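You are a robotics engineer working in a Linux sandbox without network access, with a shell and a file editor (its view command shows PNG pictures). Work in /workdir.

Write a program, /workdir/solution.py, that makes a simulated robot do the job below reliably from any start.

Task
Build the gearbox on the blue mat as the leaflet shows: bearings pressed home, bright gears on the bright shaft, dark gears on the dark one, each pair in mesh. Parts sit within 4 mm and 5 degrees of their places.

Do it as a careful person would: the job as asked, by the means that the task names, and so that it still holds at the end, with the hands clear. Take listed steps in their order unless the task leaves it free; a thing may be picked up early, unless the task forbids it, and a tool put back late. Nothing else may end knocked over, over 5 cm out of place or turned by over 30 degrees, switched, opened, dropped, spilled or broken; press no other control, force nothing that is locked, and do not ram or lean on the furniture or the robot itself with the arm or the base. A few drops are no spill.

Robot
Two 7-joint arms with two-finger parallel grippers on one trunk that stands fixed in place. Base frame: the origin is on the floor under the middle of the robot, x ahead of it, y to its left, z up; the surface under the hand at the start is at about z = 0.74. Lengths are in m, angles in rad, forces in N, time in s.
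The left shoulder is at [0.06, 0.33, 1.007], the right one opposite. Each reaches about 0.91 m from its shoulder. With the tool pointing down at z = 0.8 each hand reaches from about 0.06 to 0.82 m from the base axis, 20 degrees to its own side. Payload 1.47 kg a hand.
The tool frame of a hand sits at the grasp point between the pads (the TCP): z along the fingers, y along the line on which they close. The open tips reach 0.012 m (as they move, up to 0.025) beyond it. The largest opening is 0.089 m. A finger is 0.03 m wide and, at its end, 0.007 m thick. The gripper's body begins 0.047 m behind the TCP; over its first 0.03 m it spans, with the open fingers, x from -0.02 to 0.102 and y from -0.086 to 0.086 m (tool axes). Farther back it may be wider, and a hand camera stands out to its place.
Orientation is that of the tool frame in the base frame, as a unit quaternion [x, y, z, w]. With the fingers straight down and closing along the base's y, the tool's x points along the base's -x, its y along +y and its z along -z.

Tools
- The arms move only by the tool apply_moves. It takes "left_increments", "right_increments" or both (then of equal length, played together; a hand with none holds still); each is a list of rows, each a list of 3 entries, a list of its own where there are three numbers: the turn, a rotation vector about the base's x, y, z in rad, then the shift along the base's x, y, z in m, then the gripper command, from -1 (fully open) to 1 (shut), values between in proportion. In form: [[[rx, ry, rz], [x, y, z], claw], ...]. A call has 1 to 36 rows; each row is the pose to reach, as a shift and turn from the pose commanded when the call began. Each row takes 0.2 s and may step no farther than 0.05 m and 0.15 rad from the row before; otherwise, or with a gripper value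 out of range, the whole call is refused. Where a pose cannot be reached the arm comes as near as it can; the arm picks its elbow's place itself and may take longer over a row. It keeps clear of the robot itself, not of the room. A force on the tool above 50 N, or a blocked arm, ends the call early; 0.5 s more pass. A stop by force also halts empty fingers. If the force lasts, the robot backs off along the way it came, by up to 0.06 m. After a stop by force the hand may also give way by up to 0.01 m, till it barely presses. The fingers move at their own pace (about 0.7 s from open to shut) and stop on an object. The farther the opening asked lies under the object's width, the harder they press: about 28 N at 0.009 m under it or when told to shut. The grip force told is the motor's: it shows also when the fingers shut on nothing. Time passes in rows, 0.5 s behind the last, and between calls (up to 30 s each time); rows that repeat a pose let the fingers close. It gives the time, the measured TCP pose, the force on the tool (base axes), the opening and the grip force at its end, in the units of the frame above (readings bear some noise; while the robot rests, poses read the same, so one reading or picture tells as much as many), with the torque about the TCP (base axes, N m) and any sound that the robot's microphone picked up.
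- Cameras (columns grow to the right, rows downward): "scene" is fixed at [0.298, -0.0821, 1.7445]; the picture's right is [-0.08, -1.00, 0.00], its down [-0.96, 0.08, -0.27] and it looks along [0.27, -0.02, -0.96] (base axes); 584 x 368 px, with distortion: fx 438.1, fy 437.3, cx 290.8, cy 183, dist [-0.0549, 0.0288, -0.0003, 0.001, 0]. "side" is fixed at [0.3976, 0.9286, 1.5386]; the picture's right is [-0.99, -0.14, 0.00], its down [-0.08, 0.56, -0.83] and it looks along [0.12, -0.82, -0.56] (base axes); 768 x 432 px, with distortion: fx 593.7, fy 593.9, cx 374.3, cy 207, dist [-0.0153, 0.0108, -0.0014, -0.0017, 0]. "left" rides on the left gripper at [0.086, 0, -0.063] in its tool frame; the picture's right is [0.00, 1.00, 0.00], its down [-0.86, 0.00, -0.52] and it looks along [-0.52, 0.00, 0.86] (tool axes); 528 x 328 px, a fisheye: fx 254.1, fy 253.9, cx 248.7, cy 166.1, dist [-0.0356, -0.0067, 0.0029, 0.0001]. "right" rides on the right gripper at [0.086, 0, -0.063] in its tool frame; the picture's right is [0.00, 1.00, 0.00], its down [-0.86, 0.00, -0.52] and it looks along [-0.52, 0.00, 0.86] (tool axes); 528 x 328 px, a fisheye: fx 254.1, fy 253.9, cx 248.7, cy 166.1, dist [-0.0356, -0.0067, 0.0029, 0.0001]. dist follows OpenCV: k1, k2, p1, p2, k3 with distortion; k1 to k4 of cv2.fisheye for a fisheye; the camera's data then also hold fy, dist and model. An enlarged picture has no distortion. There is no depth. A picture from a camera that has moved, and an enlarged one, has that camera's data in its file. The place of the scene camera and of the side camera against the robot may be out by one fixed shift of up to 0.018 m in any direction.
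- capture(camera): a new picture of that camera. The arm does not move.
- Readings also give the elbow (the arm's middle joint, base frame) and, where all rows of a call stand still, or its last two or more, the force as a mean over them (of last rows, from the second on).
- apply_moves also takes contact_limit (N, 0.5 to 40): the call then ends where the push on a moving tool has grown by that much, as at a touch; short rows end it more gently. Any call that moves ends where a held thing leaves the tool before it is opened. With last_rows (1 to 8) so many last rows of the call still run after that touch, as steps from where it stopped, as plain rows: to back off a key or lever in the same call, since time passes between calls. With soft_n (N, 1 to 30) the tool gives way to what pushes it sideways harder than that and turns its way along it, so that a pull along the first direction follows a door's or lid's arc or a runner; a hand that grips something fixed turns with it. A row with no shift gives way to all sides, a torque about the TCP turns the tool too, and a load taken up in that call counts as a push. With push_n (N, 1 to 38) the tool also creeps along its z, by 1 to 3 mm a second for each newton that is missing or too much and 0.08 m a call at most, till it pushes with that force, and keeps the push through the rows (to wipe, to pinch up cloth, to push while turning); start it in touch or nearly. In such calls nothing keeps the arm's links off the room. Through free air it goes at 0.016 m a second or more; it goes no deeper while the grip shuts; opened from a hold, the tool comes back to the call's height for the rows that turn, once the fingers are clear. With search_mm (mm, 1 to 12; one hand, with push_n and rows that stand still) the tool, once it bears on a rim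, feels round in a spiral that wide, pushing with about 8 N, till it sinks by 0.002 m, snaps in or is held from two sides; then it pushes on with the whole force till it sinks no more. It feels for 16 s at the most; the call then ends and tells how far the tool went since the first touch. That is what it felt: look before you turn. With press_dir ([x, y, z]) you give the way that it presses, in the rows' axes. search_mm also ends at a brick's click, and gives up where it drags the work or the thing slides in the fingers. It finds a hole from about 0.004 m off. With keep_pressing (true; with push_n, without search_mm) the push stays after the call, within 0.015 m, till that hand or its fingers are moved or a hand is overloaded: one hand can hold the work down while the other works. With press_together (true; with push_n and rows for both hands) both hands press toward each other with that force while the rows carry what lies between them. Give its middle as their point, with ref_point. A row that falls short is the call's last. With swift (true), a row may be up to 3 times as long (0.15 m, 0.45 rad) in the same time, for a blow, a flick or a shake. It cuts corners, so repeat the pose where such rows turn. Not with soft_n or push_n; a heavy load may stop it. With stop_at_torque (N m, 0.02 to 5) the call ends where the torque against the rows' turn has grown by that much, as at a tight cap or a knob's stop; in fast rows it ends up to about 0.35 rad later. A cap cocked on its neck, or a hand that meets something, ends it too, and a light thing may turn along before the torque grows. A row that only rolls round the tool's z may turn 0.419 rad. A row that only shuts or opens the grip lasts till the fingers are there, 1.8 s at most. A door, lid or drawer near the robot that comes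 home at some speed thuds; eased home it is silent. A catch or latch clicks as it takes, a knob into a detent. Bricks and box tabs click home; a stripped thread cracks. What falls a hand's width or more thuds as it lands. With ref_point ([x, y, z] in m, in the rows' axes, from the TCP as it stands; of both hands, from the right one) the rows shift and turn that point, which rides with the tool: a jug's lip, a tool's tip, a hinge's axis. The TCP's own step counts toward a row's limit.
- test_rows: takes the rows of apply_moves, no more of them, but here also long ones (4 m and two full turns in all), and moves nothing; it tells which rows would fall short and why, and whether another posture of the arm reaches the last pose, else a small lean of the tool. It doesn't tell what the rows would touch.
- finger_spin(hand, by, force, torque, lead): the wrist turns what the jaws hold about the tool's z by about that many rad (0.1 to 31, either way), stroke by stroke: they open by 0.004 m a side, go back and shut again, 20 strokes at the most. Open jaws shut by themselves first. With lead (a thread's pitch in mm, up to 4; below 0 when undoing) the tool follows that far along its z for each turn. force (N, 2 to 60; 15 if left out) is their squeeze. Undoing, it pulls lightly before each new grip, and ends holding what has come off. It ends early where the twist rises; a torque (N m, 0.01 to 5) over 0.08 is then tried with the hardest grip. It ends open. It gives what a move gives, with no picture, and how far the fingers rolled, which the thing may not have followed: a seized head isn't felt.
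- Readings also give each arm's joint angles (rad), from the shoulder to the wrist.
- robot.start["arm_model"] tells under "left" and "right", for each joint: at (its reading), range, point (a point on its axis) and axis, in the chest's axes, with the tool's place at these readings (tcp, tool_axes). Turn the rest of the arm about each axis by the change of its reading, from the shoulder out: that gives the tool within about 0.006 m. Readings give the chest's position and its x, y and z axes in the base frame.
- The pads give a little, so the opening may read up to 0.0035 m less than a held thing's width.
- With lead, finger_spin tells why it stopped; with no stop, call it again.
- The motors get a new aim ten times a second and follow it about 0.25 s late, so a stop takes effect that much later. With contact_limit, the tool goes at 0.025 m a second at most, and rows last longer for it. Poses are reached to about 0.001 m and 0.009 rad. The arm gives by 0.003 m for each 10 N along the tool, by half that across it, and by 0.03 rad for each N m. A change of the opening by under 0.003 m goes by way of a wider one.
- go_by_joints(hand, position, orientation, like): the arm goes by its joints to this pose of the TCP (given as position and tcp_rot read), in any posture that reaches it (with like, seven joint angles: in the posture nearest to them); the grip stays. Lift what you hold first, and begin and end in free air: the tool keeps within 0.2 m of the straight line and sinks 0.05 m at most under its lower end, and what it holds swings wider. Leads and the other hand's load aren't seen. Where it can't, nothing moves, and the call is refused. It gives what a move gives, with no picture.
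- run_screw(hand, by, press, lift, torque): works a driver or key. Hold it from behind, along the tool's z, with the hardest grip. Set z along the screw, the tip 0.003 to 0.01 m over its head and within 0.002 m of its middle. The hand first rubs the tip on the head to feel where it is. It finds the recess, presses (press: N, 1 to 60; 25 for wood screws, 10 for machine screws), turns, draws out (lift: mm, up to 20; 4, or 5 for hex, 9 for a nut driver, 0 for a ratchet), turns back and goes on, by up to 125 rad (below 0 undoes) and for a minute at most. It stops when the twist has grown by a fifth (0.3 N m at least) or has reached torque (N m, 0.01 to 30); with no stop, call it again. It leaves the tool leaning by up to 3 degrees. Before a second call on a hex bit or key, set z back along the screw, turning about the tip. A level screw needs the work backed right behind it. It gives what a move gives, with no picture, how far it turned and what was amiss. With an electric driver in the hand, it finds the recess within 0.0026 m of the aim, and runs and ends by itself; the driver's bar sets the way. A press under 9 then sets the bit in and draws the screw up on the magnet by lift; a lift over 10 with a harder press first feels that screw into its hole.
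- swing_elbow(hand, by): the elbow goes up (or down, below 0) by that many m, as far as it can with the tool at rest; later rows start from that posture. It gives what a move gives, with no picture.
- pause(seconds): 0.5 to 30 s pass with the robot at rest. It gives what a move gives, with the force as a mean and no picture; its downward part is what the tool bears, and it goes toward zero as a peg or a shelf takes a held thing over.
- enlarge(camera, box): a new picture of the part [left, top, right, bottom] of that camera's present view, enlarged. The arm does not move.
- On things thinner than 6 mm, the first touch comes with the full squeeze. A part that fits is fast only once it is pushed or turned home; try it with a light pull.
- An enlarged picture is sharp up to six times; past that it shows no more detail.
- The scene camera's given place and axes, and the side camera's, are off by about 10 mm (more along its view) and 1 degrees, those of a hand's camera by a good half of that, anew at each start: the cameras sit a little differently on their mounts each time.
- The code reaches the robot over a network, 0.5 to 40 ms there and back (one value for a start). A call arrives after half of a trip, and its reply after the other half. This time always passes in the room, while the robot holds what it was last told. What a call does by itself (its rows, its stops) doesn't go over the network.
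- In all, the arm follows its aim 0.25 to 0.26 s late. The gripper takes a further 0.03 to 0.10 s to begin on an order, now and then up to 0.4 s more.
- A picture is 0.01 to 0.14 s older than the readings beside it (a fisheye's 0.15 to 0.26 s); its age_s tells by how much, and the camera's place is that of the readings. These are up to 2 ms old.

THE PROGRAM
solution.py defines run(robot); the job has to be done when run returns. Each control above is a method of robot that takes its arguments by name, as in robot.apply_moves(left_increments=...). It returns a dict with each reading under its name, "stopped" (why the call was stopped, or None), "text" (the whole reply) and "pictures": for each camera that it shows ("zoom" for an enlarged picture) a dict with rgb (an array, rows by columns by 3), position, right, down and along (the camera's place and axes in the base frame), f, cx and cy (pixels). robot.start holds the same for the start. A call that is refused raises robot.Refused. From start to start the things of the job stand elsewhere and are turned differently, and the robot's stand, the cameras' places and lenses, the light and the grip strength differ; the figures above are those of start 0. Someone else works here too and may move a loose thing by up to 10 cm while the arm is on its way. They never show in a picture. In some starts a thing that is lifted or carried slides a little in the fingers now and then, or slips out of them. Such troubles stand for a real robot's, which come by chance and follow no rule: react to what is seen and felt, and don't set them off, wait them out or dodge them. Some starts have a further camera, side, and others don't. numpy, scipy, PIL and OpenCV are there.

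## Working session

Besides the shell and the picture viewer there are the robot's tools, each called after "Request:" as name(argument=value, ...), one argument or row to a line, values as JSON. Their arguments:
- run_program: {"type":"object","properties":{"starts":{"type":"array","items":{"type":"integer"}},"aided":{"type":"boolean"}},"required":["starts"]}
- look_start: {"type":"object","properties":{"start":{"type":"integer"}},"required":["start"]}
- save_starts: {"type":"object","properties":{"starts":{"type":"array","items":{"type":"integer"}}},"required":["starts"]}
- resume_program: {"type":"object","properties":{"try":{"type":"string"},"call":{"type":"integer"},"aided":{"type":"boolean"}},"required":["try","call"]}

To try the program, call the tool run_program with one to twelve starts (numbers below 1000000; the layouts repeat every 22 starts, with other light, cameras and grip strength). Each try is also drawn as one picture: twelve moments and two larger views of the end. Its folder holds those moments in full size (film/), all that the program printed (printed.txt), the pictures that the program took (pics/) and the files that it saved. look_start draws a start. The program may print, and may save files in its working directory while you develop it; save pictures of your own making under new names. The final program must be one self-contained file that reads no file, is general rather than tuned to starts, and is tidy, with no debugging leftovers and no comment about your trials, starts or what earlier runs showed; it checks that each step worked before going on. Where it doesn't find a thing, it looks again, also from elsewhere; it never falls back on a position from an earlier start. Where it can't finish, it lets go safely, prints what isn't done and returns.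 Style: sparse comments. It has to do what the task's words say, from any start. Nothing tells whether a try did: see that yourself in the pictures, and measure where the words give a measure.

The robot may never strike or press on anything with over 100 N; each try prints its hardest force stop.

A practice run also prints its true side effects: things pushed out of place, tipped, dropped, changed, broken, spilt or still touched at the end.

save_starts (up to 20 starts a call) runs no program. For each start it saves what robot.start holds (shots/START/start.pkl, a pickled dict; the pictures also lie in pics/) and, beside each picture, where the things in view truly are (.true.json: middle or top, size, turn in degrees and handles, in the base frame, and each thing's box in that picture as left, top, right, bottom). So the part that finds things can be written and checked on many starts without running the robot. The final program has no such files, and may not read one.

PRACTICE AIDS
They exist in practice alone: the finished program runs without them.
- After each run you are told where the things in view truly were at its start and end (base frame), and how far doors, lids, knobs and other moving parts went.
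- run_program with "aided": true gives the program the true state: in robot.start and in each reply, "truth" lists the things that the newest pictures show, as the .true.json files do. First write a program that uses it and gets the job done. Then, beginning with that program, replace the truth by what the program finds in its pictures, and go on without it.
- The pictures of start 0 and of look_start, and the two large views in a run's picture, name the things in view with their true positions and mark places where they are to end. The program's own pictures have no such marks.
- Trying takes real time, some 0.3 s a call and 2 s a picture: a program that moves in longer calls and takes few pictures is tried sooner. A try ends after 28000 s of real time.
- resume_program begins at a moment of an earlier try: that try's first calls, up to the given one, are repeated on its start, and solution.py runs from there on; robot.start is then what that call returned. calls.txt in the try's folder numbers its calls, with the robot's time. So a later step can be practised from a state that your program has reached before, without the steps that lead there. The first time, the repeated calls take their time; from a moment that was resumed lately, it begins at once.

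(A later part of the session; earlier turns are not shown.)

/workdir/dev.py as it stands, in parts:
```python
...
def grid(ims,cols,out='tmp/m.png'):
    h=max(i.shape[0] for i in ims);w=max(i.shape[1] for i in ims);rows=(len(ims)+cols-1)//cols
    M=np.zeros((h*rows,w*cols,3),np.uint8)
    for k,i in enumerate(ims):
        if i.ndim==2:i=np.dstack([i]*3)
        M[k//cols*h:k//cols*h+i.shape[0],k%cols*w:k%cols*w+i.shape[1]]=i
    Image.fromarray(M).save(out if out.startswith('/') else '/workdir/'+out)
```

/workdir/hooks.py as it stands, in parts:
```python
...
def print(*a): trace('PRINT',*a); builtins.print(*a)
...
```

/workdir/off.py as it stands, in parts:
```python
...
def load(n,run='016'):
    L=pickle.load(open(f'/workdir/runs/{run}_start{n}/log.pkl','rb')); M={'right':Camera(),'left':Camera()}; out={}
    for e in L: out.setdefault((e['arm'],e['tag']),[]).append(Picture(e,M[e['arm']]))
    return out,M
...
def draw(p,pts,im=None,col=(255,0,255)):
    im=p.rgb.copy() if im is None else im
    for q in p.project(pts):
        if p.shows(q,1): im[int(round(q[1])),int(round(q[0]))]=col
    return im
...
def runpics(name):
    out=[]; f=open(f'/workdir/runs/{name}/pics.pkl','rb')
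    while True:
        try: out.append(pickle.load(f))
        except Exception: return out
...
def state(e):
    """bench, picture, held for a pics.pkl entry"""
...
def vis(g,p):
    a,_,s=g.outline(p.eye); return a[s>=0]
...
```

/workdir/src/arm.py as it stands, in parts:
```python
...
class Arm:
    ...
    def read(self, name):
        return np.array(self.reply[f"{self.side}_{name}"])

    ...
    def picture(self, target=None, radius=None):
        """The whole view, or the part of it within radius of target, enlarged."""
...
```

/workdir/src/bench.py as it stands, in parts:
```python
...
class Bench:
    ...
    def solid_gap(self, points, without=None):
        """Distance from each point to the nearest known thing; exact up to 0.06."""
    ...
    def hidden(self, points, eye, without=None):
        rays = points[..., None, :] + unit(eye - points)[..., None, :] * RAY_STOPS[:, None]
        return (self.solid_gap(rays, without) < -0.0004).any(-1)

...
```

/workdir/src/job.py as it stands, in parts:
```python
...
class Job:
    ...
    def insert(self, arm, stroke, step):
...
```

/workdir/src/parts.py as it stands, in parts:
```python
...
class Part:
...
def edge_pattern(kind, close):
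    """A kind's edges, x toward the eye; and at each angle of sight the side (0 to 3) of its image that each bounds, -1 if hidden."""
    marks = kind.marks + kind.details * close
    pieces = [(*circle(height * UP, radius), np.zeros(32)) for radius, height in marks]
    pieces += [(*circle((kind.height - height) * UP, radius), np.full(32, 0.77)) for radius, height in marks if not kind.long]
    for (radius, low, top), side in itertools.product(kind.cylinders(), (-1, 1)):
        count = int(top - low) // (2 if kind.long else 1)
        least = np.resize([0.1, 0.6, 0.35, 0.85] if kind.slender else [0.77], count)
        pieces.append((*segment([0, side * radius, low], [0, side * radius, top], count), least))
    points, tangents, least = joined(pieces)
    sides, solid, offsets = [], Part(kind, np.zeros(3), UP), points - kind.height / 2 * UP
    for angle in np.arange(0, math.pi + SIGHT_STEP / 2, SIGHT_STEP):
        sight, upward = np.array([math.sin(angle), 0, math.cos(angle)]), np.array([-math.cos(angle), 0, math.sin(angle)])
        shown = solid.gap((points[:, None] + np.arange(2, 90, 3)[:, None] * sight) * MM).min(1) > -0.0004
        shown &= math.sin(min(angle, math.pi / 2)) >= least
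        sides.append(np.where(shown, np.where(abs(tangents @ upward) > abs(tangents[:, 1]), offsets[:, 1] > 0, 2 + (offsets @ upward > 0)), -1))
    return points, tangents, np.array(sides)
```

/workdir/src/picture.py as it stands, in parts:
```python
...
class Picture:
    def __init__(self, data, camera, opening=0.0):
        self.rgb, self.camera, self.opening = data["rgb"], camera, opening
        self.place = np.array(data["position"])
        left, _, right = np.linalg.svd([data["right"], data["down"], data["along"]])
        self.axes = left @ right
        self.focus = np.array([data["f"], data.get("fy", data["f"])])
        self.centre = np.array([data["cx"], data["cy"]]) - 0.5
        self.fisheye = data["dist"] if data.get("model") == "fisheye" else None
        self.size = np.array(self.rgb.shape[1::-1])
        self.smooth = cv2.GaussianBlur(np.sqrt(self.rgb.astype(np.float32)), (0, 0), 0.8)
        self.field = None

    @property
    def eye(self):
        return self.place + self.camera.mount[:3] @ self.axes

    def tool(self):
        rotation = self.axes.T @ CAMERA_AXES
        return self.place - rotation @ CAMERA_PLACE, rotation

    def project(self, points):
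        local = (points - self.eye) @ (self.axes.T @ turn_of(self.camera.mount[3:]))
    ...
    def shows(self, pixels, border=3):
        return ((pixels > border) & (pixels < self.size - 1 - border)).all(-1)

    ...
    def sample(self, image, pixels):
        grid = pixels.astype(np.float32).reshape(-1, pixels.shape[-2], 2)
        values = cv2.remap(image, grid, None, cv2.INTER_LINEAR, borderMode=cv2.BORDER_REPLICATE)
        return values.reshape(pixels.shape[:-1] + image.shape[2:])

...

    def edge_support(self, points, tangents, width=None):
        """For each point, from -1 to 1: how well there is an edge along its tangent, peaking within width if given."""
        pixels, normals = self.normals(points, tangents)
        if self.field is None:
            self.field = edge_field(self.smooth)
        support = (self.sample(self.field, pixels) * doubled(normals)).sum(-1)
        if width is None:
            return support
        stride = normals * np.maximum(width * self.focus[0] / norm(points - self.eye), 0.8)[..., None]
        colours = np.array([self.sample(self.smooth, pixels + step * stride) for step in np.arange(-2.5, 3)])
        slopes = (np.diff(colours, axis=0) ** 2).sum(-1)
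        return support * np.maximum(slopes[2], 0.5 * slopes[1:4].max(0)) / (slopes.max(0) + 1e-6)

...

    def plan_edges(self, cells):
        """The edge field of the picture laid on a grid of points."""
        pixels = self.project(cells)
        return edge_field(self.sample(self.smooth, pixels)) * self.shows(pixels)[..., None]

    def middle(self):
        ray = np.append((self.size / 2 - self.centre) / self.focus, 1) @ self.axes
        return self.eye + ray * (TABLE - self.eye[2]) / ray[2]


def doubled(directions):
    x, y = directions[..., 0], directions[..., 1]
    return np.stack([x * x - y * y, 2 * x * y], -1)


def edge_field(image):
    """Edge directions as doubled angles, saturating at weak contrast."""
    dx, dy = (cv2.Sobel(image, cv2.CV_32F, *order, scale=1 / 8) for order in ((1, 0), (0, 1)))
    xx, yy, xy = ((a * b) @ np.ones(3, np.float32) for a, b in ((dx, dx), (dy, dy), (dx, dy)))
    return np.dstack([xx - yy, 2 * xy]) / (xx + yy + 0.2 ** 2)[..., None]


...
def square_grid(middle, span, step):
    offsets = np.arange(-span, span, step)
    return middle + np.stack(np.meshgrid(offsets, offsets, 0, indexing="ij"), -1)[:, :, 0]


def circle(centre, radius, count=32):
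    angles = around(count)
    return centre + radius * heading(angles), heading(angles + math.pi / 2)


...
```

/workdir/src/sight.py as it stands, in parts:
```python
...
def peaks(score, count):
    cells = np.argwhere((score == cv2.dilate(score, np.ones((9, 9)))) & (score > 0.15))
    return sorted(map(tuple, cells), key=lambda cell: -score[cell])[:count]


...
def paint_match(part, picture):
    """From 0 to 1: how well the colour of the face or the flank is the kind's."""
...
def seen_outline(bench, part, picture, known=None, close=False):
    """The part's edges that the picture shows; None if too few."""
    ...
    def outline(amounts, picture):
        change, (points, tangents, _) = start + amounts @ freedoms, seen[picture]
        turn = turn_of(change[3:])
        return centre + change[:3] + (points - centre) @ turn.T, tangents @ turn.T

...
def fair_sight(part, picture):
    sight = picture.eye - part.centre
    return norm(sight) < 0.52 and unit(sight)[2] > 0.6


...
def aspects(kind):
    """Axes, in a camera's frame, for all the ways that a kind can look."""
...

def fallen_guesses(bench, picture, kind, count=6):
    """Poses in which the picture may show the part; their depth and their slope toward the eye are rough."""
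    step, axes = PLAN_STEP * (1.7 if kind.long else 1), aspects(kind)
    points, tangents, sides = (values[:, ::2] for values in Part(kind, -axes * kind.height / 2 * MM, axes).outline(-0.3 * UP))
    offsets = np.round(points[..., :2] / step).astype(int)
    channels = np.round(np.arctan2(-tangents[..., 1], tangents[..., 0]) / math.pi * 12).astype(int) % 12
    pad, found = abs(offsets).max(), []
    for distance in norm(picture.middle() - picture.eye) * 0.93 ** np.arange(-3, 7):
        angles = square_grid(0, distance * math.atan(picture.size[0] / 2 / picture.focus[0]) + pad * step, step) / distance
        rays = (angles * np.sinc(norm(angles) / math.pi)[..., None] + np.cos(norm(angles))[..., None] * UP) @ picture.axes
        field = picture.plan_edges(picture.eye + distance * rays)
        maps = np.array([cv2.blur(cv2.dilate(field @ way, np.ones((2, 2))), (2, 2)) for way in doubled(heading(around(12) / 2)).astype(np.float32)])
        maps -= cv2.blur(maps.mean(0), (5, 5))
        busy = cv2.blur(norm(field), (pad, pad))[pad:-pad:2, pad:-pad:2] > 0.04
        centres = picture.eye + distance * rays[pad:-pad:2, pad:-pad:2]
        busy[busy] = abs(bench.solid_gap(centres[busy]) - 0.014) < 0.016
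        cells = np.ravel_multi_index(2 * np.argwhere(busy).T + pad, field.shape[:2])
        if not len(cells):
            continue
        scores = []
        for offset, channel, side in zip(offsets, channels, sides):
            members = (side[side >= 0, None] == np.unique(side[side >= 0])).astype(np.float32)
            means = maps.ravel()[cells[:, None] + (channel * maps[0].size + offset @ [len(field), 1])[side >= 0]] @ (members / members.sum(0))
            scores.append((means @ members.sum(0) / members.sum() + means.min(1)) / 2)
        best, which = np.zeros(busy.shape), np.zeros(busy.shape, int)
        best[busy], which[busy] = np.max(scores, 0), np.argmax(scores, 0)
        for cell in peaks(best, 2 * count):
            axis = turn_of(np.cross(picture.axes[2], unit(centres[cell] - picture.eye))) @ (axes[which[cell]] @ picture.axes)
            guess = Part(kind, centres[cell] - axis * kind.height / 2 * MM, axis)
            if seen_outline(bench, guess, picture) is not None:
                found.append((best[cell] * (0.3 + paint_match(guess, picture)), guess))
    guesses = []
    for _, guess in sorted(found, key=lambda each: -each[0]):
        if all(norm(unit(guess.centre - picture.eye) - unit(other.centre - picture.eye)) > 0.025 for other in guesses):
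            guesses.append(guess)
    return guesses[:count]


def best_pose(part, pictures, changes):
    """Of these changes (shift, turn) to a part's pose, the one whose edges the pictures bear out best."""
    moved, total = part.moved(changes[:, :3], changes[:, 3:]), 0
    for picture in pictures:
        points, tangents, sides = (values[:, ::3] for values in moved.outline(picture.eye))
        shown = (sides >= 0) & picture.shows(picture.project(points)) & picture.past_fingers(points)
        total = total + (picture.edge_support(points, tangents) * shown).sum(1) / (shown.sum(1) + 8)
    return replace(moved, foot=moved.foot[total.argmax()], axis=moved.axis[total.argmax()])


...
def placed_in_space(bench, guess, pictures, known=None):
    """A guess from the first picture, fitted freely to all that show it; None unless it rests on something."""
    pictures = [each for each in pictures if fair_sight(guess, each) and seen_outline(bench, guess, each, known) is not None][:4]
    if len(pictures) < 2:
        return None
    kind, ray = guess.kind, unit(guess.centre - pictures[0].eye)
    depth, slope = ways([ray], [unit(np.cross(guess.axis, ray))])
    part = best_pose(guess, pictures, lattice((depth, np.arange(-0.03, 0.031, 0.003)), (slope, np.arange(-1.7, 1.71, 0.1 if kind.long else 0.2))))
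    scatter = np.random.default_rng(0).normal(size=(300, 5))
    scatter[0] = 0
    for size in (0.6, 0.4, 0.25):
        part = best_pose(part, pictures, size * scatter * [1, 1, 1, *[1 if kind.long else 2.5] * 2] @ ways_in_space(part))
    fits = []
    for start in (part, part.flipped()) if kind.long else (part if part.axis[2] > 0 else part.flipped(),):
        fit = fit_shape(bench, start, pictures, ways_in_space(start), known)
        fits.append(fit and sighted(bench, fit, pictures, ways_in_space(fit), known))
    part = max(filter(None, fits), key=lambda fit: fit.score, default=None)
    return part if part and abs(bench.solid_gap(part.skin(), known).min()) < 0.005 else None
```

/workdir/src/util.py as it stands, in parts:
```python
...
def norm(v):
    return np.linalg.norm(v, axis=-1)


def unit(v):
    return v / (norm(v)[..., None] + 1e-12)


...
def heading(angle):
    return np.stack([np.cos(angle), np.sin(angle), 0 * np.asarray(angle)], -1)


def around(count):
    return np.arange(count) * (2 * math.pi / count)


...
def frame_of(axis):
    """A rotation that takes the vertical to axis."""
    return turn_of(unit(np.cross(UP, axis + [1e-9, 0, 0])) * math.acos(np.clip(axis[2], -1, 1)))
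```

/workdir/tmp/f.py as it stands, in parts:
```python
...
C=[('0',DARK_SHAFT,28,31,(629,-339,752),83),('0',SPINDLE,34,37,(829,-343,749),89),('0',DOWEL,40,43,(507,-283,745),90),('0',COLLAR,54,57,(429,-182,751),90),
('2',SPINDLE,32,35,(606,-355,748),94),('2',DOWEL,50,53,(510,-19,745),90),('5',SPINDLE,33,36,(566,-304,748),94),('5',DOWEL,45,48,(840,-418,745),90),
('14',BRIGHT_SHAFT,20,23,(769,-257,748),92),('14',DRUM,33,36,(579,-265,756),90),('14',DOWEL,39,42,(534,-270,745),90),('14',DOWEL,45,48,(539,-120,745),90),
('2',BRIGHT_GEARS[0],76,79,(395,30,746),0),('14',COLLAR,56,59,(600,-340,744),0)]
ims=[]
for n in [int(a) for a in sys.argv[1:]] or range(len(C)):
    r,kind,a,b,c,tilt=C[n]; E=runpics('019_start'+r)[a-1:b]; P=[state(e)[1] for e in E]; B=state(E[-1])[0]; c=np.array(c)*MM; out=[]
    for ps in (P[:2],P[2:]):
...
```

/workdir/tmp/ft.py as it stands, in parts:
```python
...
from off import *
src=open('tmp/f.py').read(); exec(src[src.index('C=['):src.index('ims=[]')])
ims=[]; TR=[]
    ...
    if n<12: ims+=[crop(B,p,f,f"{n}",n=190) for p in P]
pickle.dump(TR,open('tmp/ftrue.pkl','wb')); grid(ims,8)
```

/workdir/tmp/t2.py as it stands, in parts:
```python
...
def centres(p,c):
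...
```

View /workdir/tmp/m.png

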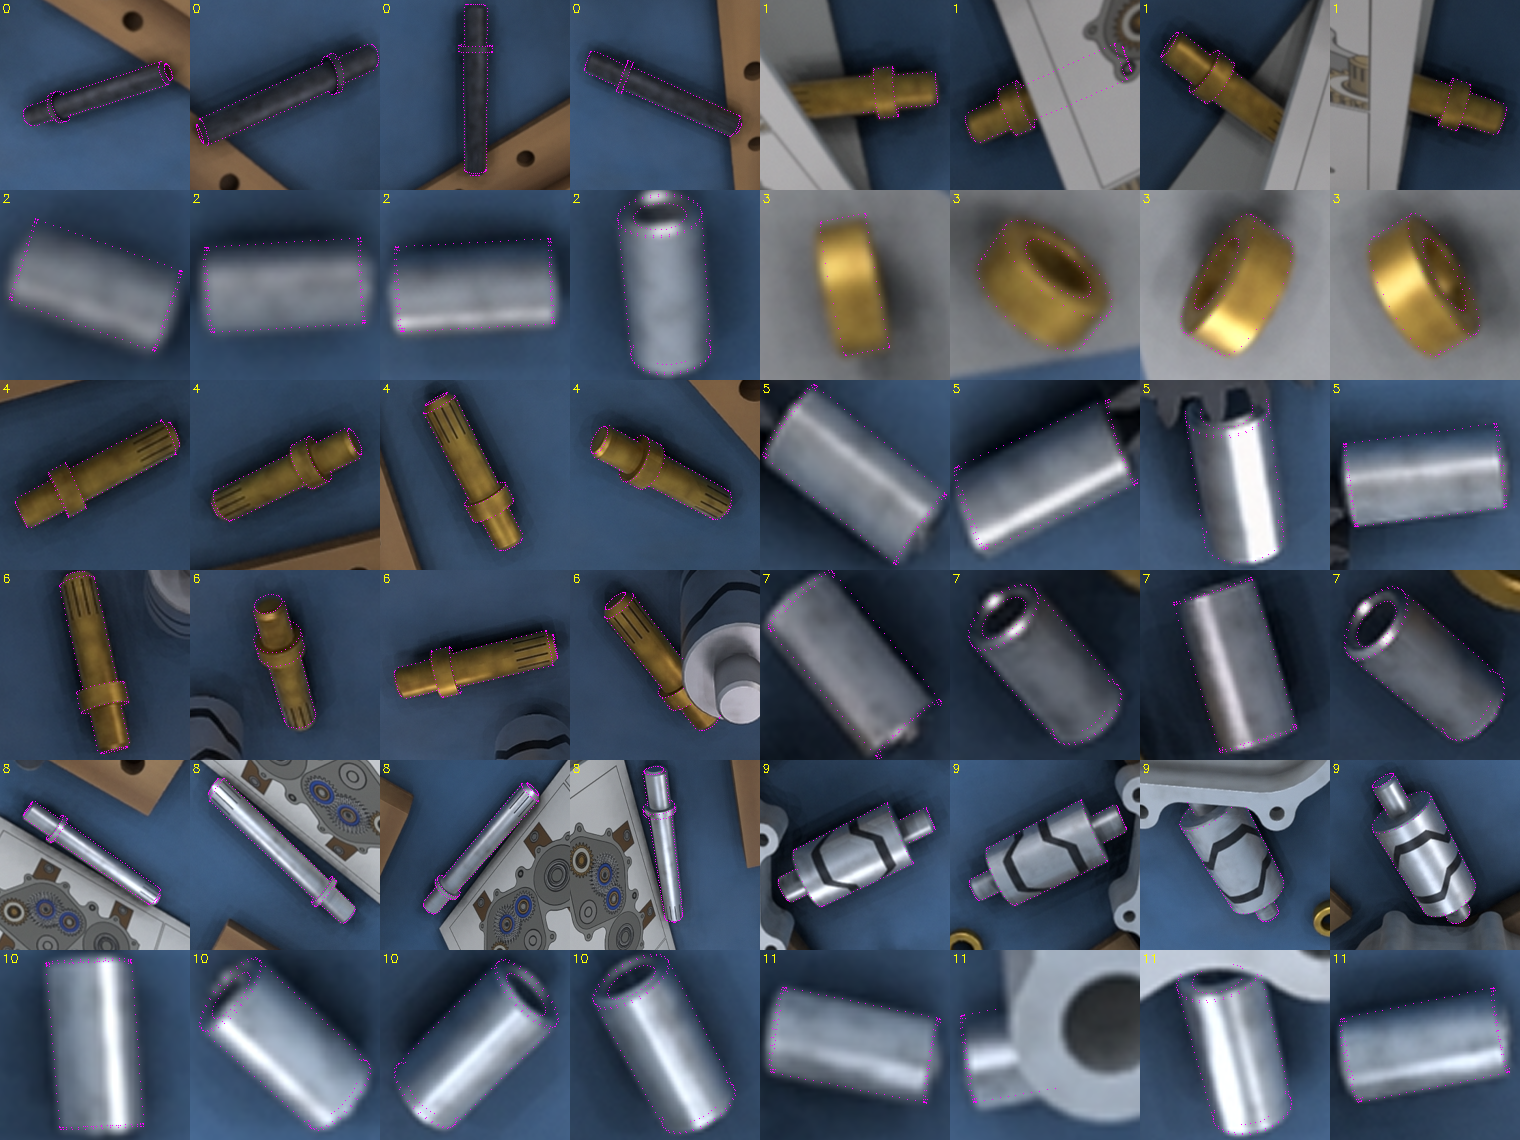

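```bash
cd /workdir && python - <<'E'
p='/workdir/src/parts.py'; s=open(p).read()
s=s.replace('''    marks = kind.marks + kind.details * close
    pieces = [(*circle(height * UP, radius), np.zeros(32)) for radius, height in marks]
    pieces += [(*circle((kind.height - height) * UP, radius), np.full(32, 0.77)) for radius, height in marks if not kind.long]
''','''    marks = [(*mark, 0) for mark in kind.marks] + [(*mark, 0 if close else 0.77) for mark in kind.details]
    marks += [(radius, kind.height - height, 0.77) for radius, height, _ in marks if not kind.long]
    pieces = [(*circle(height * UP, radius), np.full(32, least)) for radius, height, least in marks]
''')
s=s.replace('''        shown &= math.sin(min(angle, math.pi / 2)) >= least
''','''        shown &= (math.sin(min(angle, math.pi / 2)) >= least) & ((abs(tangents @ sight) < 0.78) | (tangents[:, 2] > 0.5))
''')
open(p,'w').write(s)
p='/workdir/src/sight.py'; s=open(p).read()
s=s.replace("abs(bench.solid_gap(centres[busy]) - 0.014) < 0.016","abs(bench.solid_gap(centres[busy]) - 0.01) < 0.019")
open(p,'w').write(s)
E
cat > tmp/fc.py <<'E'
import sys; sys.path.insert(0,'/workdir')
from off import *
import off
src=open('tmp/f.py').read(); exec(src[src.index('C=['):src.index('ims=[]')])
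TR=pickle.load(open('tmp/ftrue.pkl','rb')); ims=[]
code=open('src/sight.py').read(); code=code[code.index('def fallen_guesses'):code.index('def best_pose')].replace("    return guesses[:count]","    return guesses,{id(g):s for s,g in found}")
exec(code)
for n in [int(a) for a in sys.argv[1:]] or range(12):
    r,kind,a,b,c,tilt=C[n]; E=runpics('019_start'+r)[a-1:b]; P=[state(e)[1] for e in E]; B=state(E[-1])[0]; T=Part(kind,*TR[n]); s=''
    for p in P:
        G,S=fallen_guesses(B,p,kind,10); rk=[i for i,g in enumerate(G) if norm(p.project(g.centre)-p.project(T.centre))<14]
        s+=f" | top{S[id(G[0])] if G else 0:.2f} "+(f"rk{rk[0]} {S[id(G[rk[0]])]:.2f}" if rk else 'none')
        if len(sys.argv)>1:
            im=p.rgb.copy()
            for i,g in enumerate(G[:4]): im=draw(p,vis(g,p),im,[(255,0,255),(255,255,0),(0,255,0),(0,255,255)][i])
            ims.append(im[64:-64,64:-64])
    print(n,kind.name,s,flush=True)
if ims: grid(ims,4)
E
timeout 550 python tmp/fc.py 4 8 9 10
```

```text
4 spindle  | top0.41 none | top0.47 rk4 0.37 | top0.46 rk2 0.37 | top0.41 rk0 0.41
8 bright shaft  | top0.45 rk25 0.30 | top0.42 none | top0.47 rk1 0.41 | top0.38 rk0 0.38
9 shift drum  | top0.58 rk0 0.58 | top0.63 rk0 0.63 | top0.49 none | top0.53 rk0 0.53
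10 dowel  | top0.76 rk0 0.76 | top0.80 rk3 0.61 | top0.76 rk7 0.56 | top0.75 rk6 0.57
```

View /workdir/tmp/m.png

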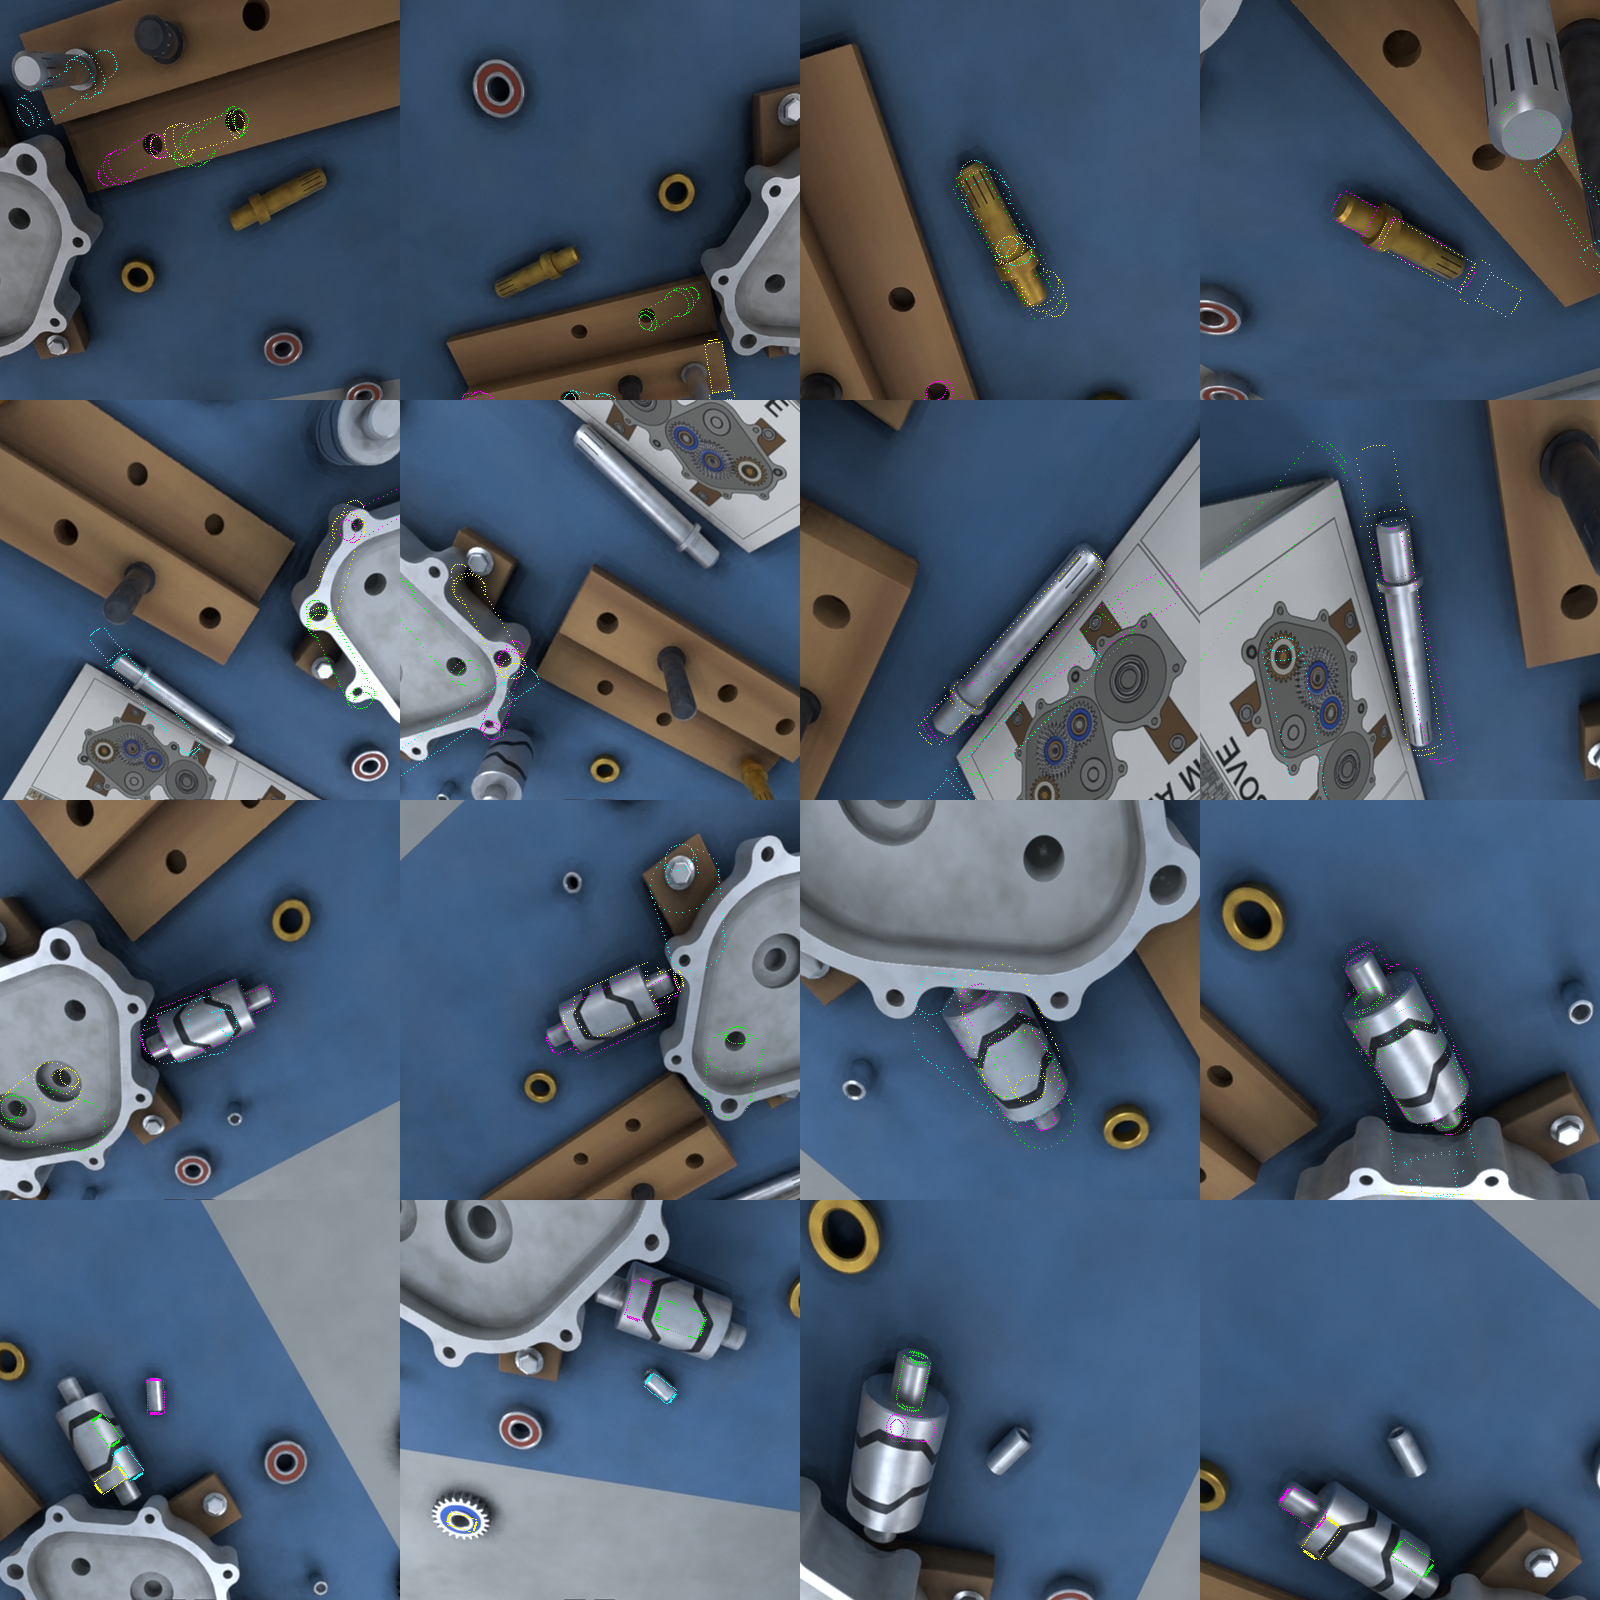

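```bash
cd /workdir && python - <<'E'
p='/workdir/src/sight.py'; s=open(p).read()
s=s.replace('''            if seen_outline(bench, guess, picture) is not None:
                found''','''            if in_sight(bench, guess, picture):
                found''')
s=s.replace("if fair_sight(guess, each) and seen_outline(bench, guess, each, known) is not None][:4]","if in_sight(bench, guess, each, known)][:4]")
s=s.replace('''def fallen_guesses(''','''def in_sight(bench, guess, picture, known=None):
    near = guess.centre + 0.015 * unit(picture.eye - guess.centre)
    return fair_sight(guess, picture) and picture.shows(picture.project(near), 10) and not bench.hidden(near[None], picture.eye, known)[0]


def fallen_guesses(''')
open(p,'w').write(s)
E
timeout 550 python tmp/fc.py; timeout 300 python tmp/f.py
```

```text
0 dark shaft  | top0.44 rk0 0.44 | top0.47 rk1 0.45 | top0.33 none | top0.31 none
1 spindle  | top0.47 none | top0.43 none | top0.41 none | top0.44 rk0 0.44
2 dowel  | top0.79 rk0 0.79 | top0.75 rk0 0.75 | top0.60 rk1 0.52 | top0.67 rk0 0.67
3 collar  | top0.80 rk0 0.80 | top0.88 rk0 0.88 | top0.77 rk0 0.77 | top0.73 rk0 0.73
4 spindle  | top0.41 none | top0.47 rk4 0.37 | top0.46 rk2 0.37 | top0.41 rk0 0.41
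5 dowel  | top0.72 rk0 0.72 | top0.61 rk4 0.49 | top0.66 rk2 0.57 | top0.63 rk1 0.62
6 spindle  | top0.42 rk0 0.42 | top0.54 rk0 0.54 | top0.25 rk0 0.25 | top0.40 rk2 0.32
7 dowel  | top0.69 rk0 0.69 | top0.60 rk0 0.60 | top0.76 rk0 0.76 | top0.57 rk0 0.57
8 bright shaft  | top0.45 rk29 0.30 | top0.44 none | top0.47 rk1 0.41 | top0.38 rk0 0.38
9 shift drum  | top0.58 rk0 0.58 | top0.63 rk0 0.63 | top0.49 none | top0.53 rk0 0.53
10 dowel  | top0.76 rk0 0.76 | top0.80 rk4 0.61 | top0.76 rk7 0.56 | top0.80 rk7 0.57
11 dowel  | top0.71 rk0 0.71 | top0.71 rk11 0.43 | top0.72 rk0 0.72 | top0.69 rk1 0.68
0 dark shaft 83 rk[0] 2+2s [0.28 e2.5 t85] [0.24 e22.6 t92] || rk[] 1+1s 
1 spindle 89 rk[0] 2+1s  || rk[] 1+2s 
2 dowel 90 rk[0] 1+1s [0.55 e2.3 t87] || rk[1] 1+1s [0.32 e1.9 t63] [0.17 e104.6 t51]
3 collar 90 rk[0] 1+1s [0.64 e141.3 t11] [0.62 e1.8 t88] || rk[0] 1+1s [0.56 e1.2 t90] [0.18 e120.8 t61]
4 spindle 94 rk[] 2+1s  || rk[2] 1+1s 
5 dowel 90 rk[0] 2+1s [0.46 e2.0 t92] [0.06 e83.5 t87] || rk[2] 1+1s [0.15 e3.8 t82]
6 spindle 94 rk[0] 1+1s [0.55 e2.3 t93] [0.19 e181.7 t107] || rk[0] 1+1s [0.23 e1.1 t85]
7 dowel 90 rk[0] 2+1s [0.45 e2.4 t80] [0.00 e225.4 t86] || rk[0] 1+0s [0.55 e1.8 t90]
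8 bright shaft 92 rk[] 3+1s [0.15 e45.8 t94] || rk[1] 1+1s [0.33 e1.4 t88] [0.13 e75.5 t17] [0.10 e28.2 t115]
9 shift drum 90 rk[0, 4] 2+1s [0.73 e1.0 t90] [0.20 e110.0 t36] [0.04 e97.2 t142] || rk[0, 3] 1+1s [0.36 e2.0 t86] [0.12 e18.6 t133] [0.07 e21.9 t112]
10 dowel 90 rk[0] 2+1s [0.45 e0.7 t89] || rk[] 1+1s [0.01 e94.3 t77]
11 dowel 90 rk[0] 2+1s  || rk[0] 1+1s [0.43 e0.6 t87]
12 bright red gear 0 rk[0] 1+1s [0.48 e2.0 t21] [0.00 e112.3 t5] || rk[0] 0+1s [0.00 e114.1 t34]
13 collar 0 rk[0] 2+1s [0.98 e1.0 t2] [0.04 e65.1 t86] [0.03 e112.9 t95] || rk[0] 1+1s [0.96 e0.9 t1] [0.00 e93.5 t63]
```

```bash
cd /workdir && cat > tmp/q.py <<'E'
import sys; sys.path.insert(0,'/workdir')
from off import *
src=open('tmp/f.py').read(); exec(src[src.index('C=['):src.index('ims=[]')])
TR=pickle.load(open('tmp/ftrue.pkl','rb')); ims=[]
for n in (4,8,0):
  r,kind,a,b,c,tilt=C[n]; E=runpics('019_start'+r)[a-1:b]; P=[state(e)[1] for e in E]; B=state(E[-1])[0]; T=Part(kind,*TR[n])
  for picture in P[:2]:
    step=PLAN_STEP*1.7; distance=norm(T.centre-picture.eye); pad=30
    angles = square_grid(0, distance * math.atan(picture.size[0] / 2 / picture.focus[0]) + pad * step, step) / distance
    rays = (angles * np.sinc(norm(angles) / math.pi)[..., None] + np.cos(norm(angles))[..., None] * UP) @ picture.axes
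    field = picture.plan_edges(picture.eye + distance * rays)
    i,j=np.unravel_index(norm(rays-unit(T.centre-picture.eye)).argmin(),rays.shape[:2])
    im=np.dstack([field*.5+.5,norm(field)])[max(i-45,0):i+45,max(j-45,0):j+45]
    ims.append(cv2.resize((im*255).astype(np.uint8),(400,400),interpolation=cv2.INTER_NEAREST)); print(distance,norm(picture.middle()-picture.eye),picture.focus,picture.centre,picture.size)
grid(ims,3)
E
timeout 100 python tmp/q.py
```

```text
0.3132783832675559 0.31985671976338337 [478.6 478.6] [272.8 422.3] [528 528]
0.32685078114643673 0.31916165793779905 [478.6 478.6] [272.8 422.3] [528 528]
0.33012535377726965 0.3119143826477019 [457.2 457.2] [284.2 409.7] [528 528]
0.2962727695434202 0.31178461742975544 [457.2 457.2] [284.2 409.7] [528 528]
0.3307931872919404 0.3089294341502323 [455.1 455.1] [271.1 405.6] [528 528]
0.2947840706481289 0.3081785927012131 [455.1 455.1] [271.1 405.6] [528 528]
```

View /workdir/tmp/m.png

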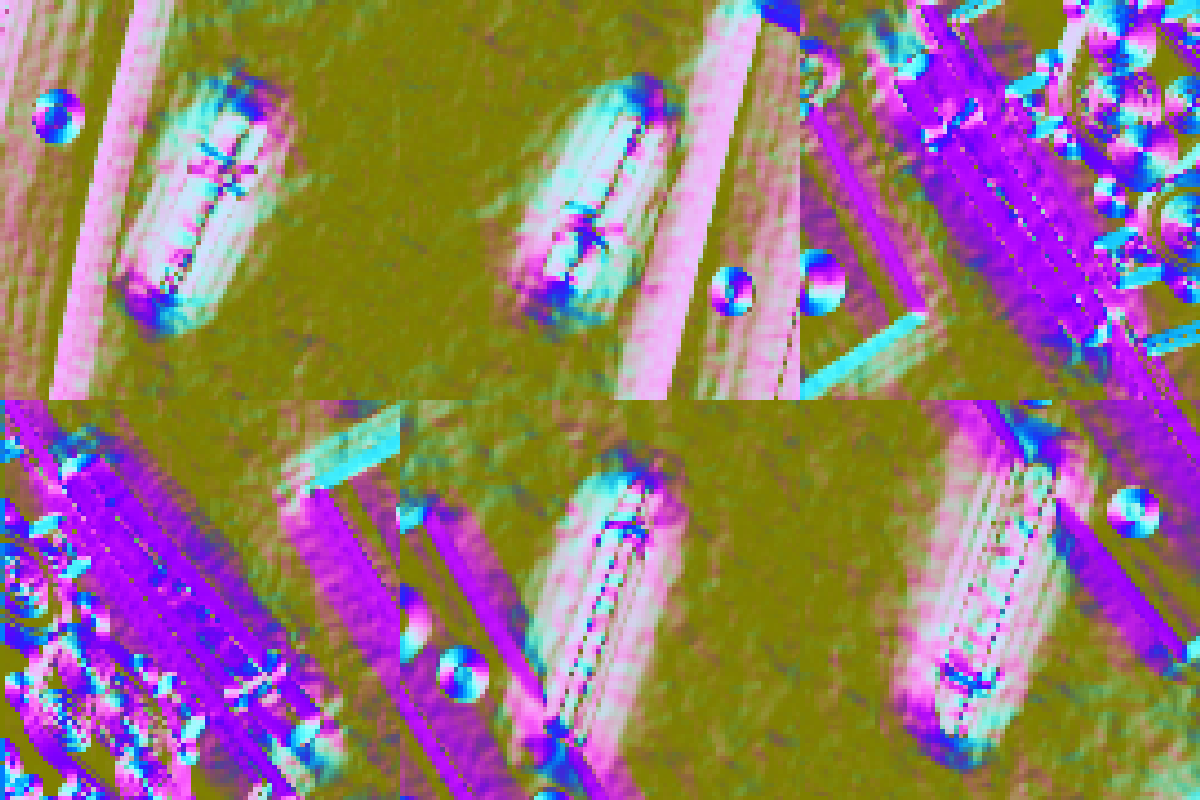

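```bash
cd /workdir && python - <<'E'
p='/workdir/src/picture.py'; s=open(p).read()
s=s.replace('''def edge_field(image):
    """Edge directions as doubled angles, saturating at weak contrast."""
    dx, dy = (cv2.Sobel(image, cv2.CV_32F, *order, scale=1 / 8) for order in ((1, 0), (0, 1)))
    xx, yy, xy = ((a * b) @ np.ones(3, np.float32) for a, b in ((dx, dx), (dy, dy), (dx, dy)))
    return np.dstack([xx - yy, 2 * xy]) / (xx + yy + 0.2 ** 2)[..., None]
''','''def edge_field(image, crisp=False):
    """Edge directions as doubled angles, saturating at weak contrast; if crisp, without shading and shadows."""
    dx, dy = (cv2.Sobel(image, cv2.CV_32F, *order, scale=1 / 8) for order in ((1, 0), (0, 1)))
    xx, yy, xy = ((a * b) @ np.ones(3, np.float32) for a, b in ((dx, dx), (dy, dy), (dx, dy)))
    floor = 0.2 ** 2
    if crisp:
        slope = np.sqrt(xx + yy)
        ridge = np.maximum(slope - cv2.GaussianBlur(slope, (0, 0), 2.0), 0)
        floor = (0.06 * slope / (ridge + 1e-4)) ** 2 + 1e-6
    return np.dstack([xx - yy, 2 * xy]) / (xx + yy + floor)[..., None]
''')
s=s.replace("        self.field = None\n\n","\n",1)
s=s.replace('''    @property
    def eye(self):''','''    @functools.cached_property
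    def field(self):
        return edge_field(self.smooth)

    @functools.cached_property
    def crisp_field(self):
        return cv2.GaussianBlur(edge_field(self.smooth, True), (0, 0), 1.0)

    @property
    def eye(self):''')
s=s.replace('''        if self.field is None:
            self.field = edge_field(self.smooth)
        support = (self.sample(self.field, pixels) * doubled(normals)).sum(-1)
''','''        support = (self.sample(self.crisp_field if crisp else self.field, pixels) * doubled(normals)).sum(-1)
''')
s=s.replace("def edge_support(self, points, tangents, width=None):","def edge_support(self, points, tangents, width=None, crisp=False):")
s=s.replace('''    def plan_edges(self, cells):''','''    def plan_edges(self, cells, crisp=False):''').replace("return edge_field(self.sample(self.smooth, pixels)) *","return edge_field(self.sample(self.smooth, pixels), crisp) *")
open(p,'w').write(s)
p='/workdir/src/sight.py'; s=open(p).read()
a=s.index('def fallen_guesses'); b=s.index('def best_pose')
s=s[:a]+'''def fallen_guesses(bench, picture, kind, count=6):
    """Poses in which the picture may show the part; their depth and their slope toward the eye are rough."""
    middle, axes, stride = picture.middle() - picture.eye, aspects(kind), 3 if kind.long else 2
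    view, pixel = frame_of(unit(middle)), 0.0007 / norm(middle)
    angles = square_grid(0, math.atan(0.55 * picture.size[0] / picture.focus[0]), pixel)
    rays = (angles * np.sinc(norm(angles) / math.pi)[..., None] + np.cos(norm(angles))[..., None] * UP) @ view.T
    field, pad = picture.plan_edges(picture.eye + rays, True), 130
    maps = [np.maximum(field @ way - 0.6 * norm(field), 0) for way in doubled(heading(around(12) / 2)).astype(np.float32)]
    maps = np.array([cv2.GaussianBlur(cv2.dilate(each, np.ones((3, 3))), (0, 0), 0.5 * stride) for each in maps]) / 0.4
    maps = np.pad(maps - 0.8 * cv2.GaussianBlur(maps.mean(0), (0, 0), 4), ((0, 0), (pad, pad), (pad, pad)))
    points, tangents, sides = (values[:, ::2] for values in Part(kind, -axes * kind.height / 2 * MM, axes).outline(-0.3 * UP))
    channels = np.round(np.arctan2(-tangents[..., 1], tangents[..., 0]) / math.pi * 12).astype(int) % 12
    busy = cv2.GaussianBlur(norm(field), (0, 0), kind.radius)[::stride, ::stride] > 0.03
    found = []
    for distance in norm(middle) * 0.93 ** np.arange(-3, 7):
        centres, likely = picture.eye + distance * rays[::stride, ::stride], busy.copy()
        likely[busy] = abs(bench.solid_gap(centres[busy]) - 0.01) < 0.019
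        cells = np.ravel_multi_index(stride * np.argwhere(likely).T + pad, maps.shape[1:])
        offsets = np.clip(np.round(points[..., :2] / distance / pixel).astype(int), -pad, pad) @ [maps.shape[2], 1] + channels * maps[0].size
        scores = []
        for offset, side in zip(offsets, sides):
            members = (side[side >= 0, None] == np.unique(side[side >= 0])).astype(np.float32)
            means = maps.ravel()[cells[:, None] + offset[side >= 0]] @ (members / members.sum(0))
            scores.append(0.75 * means.mean(1) + 0.25 * means.min(1))
        best, which = np.zeros(busy.shape), np.zeros(busy.shape, int)
        best[likely], which[likely] = np.max(scores, 0), np.argmax(scores, 0)
        for cell in peaks(best, 2 * count):
            axis = view @ frame_of(unit(centres[cell] - picture.eye) @ view) @ axes[which[cell]]
            guess = Part(kind, centres[cell] - axis * kind.height / 2 * MM, axis)
            if in_sight(bench, guess, picture):
                found.append((best[cell] * (0.3 + paint_match(guess, picture)), guess))
    guesses = []
    for _, guess in sorted(found, key=lambda each: -each[0]):
        if all(norm(unit(guess.centre - picture.eye) - unit(other.centre - picture.eye)) > 0.025 for other in guesses):
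            guesses.append(guess)
    return guesses[:count]


'''+s[b:]
s=s.replace("(picture.edge_support(points, tangents) * shown)","(picture.edge_support(points, tangents, crisp=True) * shown)")
open(p,'w').write(s)
E
timeout 550 python tmp/fc.py; timeout 300 python tmp/f.py
```

```text
0 dark shaft  | top0.39 rk0 0.39 | top0.42 rk0 0.42 | top0.37 rk0 0.37 | top0.35 rk0 0.35
1 spindle  | top0.37 rk0 0.37 | top0.33 none | top0.42 rk0 0.42 | top0.43 rk0 0.43
2 dowel  | top0.80 rk0 0.80 | top0.78 rk0 0.78 | top0.71 rk0 0.71 | top0.81 rk0 0.81
3 collar  | top0.77 rk0 0.77 | top0.91 rk1 0.80 | top0.74 rk0 0.74 | top0.71 rk0 0.71
4 spindle  | top0.46 rk0 0.46 | top0.51 rk0 0.51 | top0.49 rk0 0.49 | top0.39 rk0 0.39
5 dowel  | top0.78 rk0 0.78 | top0.59 rk0 0.59 | top0.58 rk0 0.58 | top0.81 rk0 0.81
6 spindle  | top0.48 rk0 0.48 | top0.33 rk22 0.23 | top0.48 rk0 0.48 | top0.38 rk0 0.38
7 dowel  | top0.79 rk0 0.79 | top0.71 rk0 0.71 | top0.84 rk0 0.84 | top0.81 rk0 0.81
8 bright shaft  | top0.46 rk2 0.43 | top0.43 rk0 0.43 | top0.50 rk0 0.50 | top0.39 rk0 0.39
9 shift drum  | top0.57 rk0 0.57 | top0.58 rk0 0.58 | top0.43 rk0 0.43 | top0.54 rk0 0.54
10 dowel  | top0.83 rk0 0.83 | top0.71 rk0 0.71 | top0.70 rk0 0.70 | top0.75 rk1 0.68
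11 dowel  | top0.81 rk1 0.80 | top0.77 rk11 0.42 | top0.73 rk0 0.73 | top0.79 rk0 0.79
0 dark shaft 83 rk[0] 12+3s [0.27 e4.0 t84] [0.20 e20.5 t95] [0.09 e131.3 t26] || rk[0] 5+4s [0.45 e0.9 t83] [0.21 e20.1 t97] [0.07 e23.9 t87]
1 spindle 89 rk[0] 8+1s [0.16 e117.0 t37] || rk[0, 1] 3+3s 
2 dowel 90 rk[0] 5+3s [0.48 e3.8 t88] [0.13 e150.5 t71] || rk[0] 3+3s [0.36 e0.8 t88]
3 collar 90 rk[0] 2+1s [0.63 e1.8 t88] [0.22 e142.3 t4] [0.09 e124.4 t48] || rk[0] 1+1s [0.47 e4.2 t71] [0.00 e82.8 t99]
4 spindle 94 rk[0] 4+2s [0.57 e2.0 t94] [0.13 e103.4 t149] [0.09 e84.3 t93] || rk[0] 1+1s [0.55 e1.2 t94] [0.23 e21.7 t86]
5 dowel 90 rk[0] 2+2s [0.51 e2.0 t93] [0.23 e58.8 t87] || rk[0] 1+1s [0.27 e2.3 t82]
6 spindle 94 rk[0] 3+2s [0.54 e2.3 t93] || rk[0] 2+2s [0.50 e1.2 t93] [0.12 e21.4 t87] [0.09 e79.7 t19]
7 dowel 90 rk[0] 3+1s [0.45 e2.4 t80] [0.01 e229.1 t88] || rk[0] 1+0s [0.55 e1.8 t90]
8 bright shaft 92 rk[2] 9+2s [0.54 e2.4 t91] [0.23 e84.5 t30] [0.10 e24.6 t90] || rk[0] 6+5s [0.11 e20.6 t93]
9 shift drum 90 rk[0, 1] 9+3s [0.73 e1.0 t90] [0.08 e102.9 t89] || rk[0, 2] 9+2s [0.66 e0.5 t90] [0.65 e0.5 t89]
10 dowel 90 rk[0] 5+3s [0.78 e169.6 t1] [0.45 e0.7 t89] [0.12 e71.7 t75] || rk[0] 2+3s [0.50 e0.8 t88] [0.25 e98.4 t91] [0.23 e35.0 t66]
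11 dowel 90 rk[1] 5+1s [0.49 e151.8 t72] || rk[0] 6+2s [0.43 e0.6 t87] [0.23 e70.5 t25] [0.00 e83.3 t84]
12 bright red gear 0 rk[0] 2+1s [0.43 e4.1 t32] [0.00 e115.1 t23] || rk[0] 1+1s [0.66 e0.5 t1] [0.19 e89.6 t81]
13 collar 0 rk[0] 5+2s [0.98 e1.0 t3] || rk[0] 3+2s [0.97 e0.9 t1]
```

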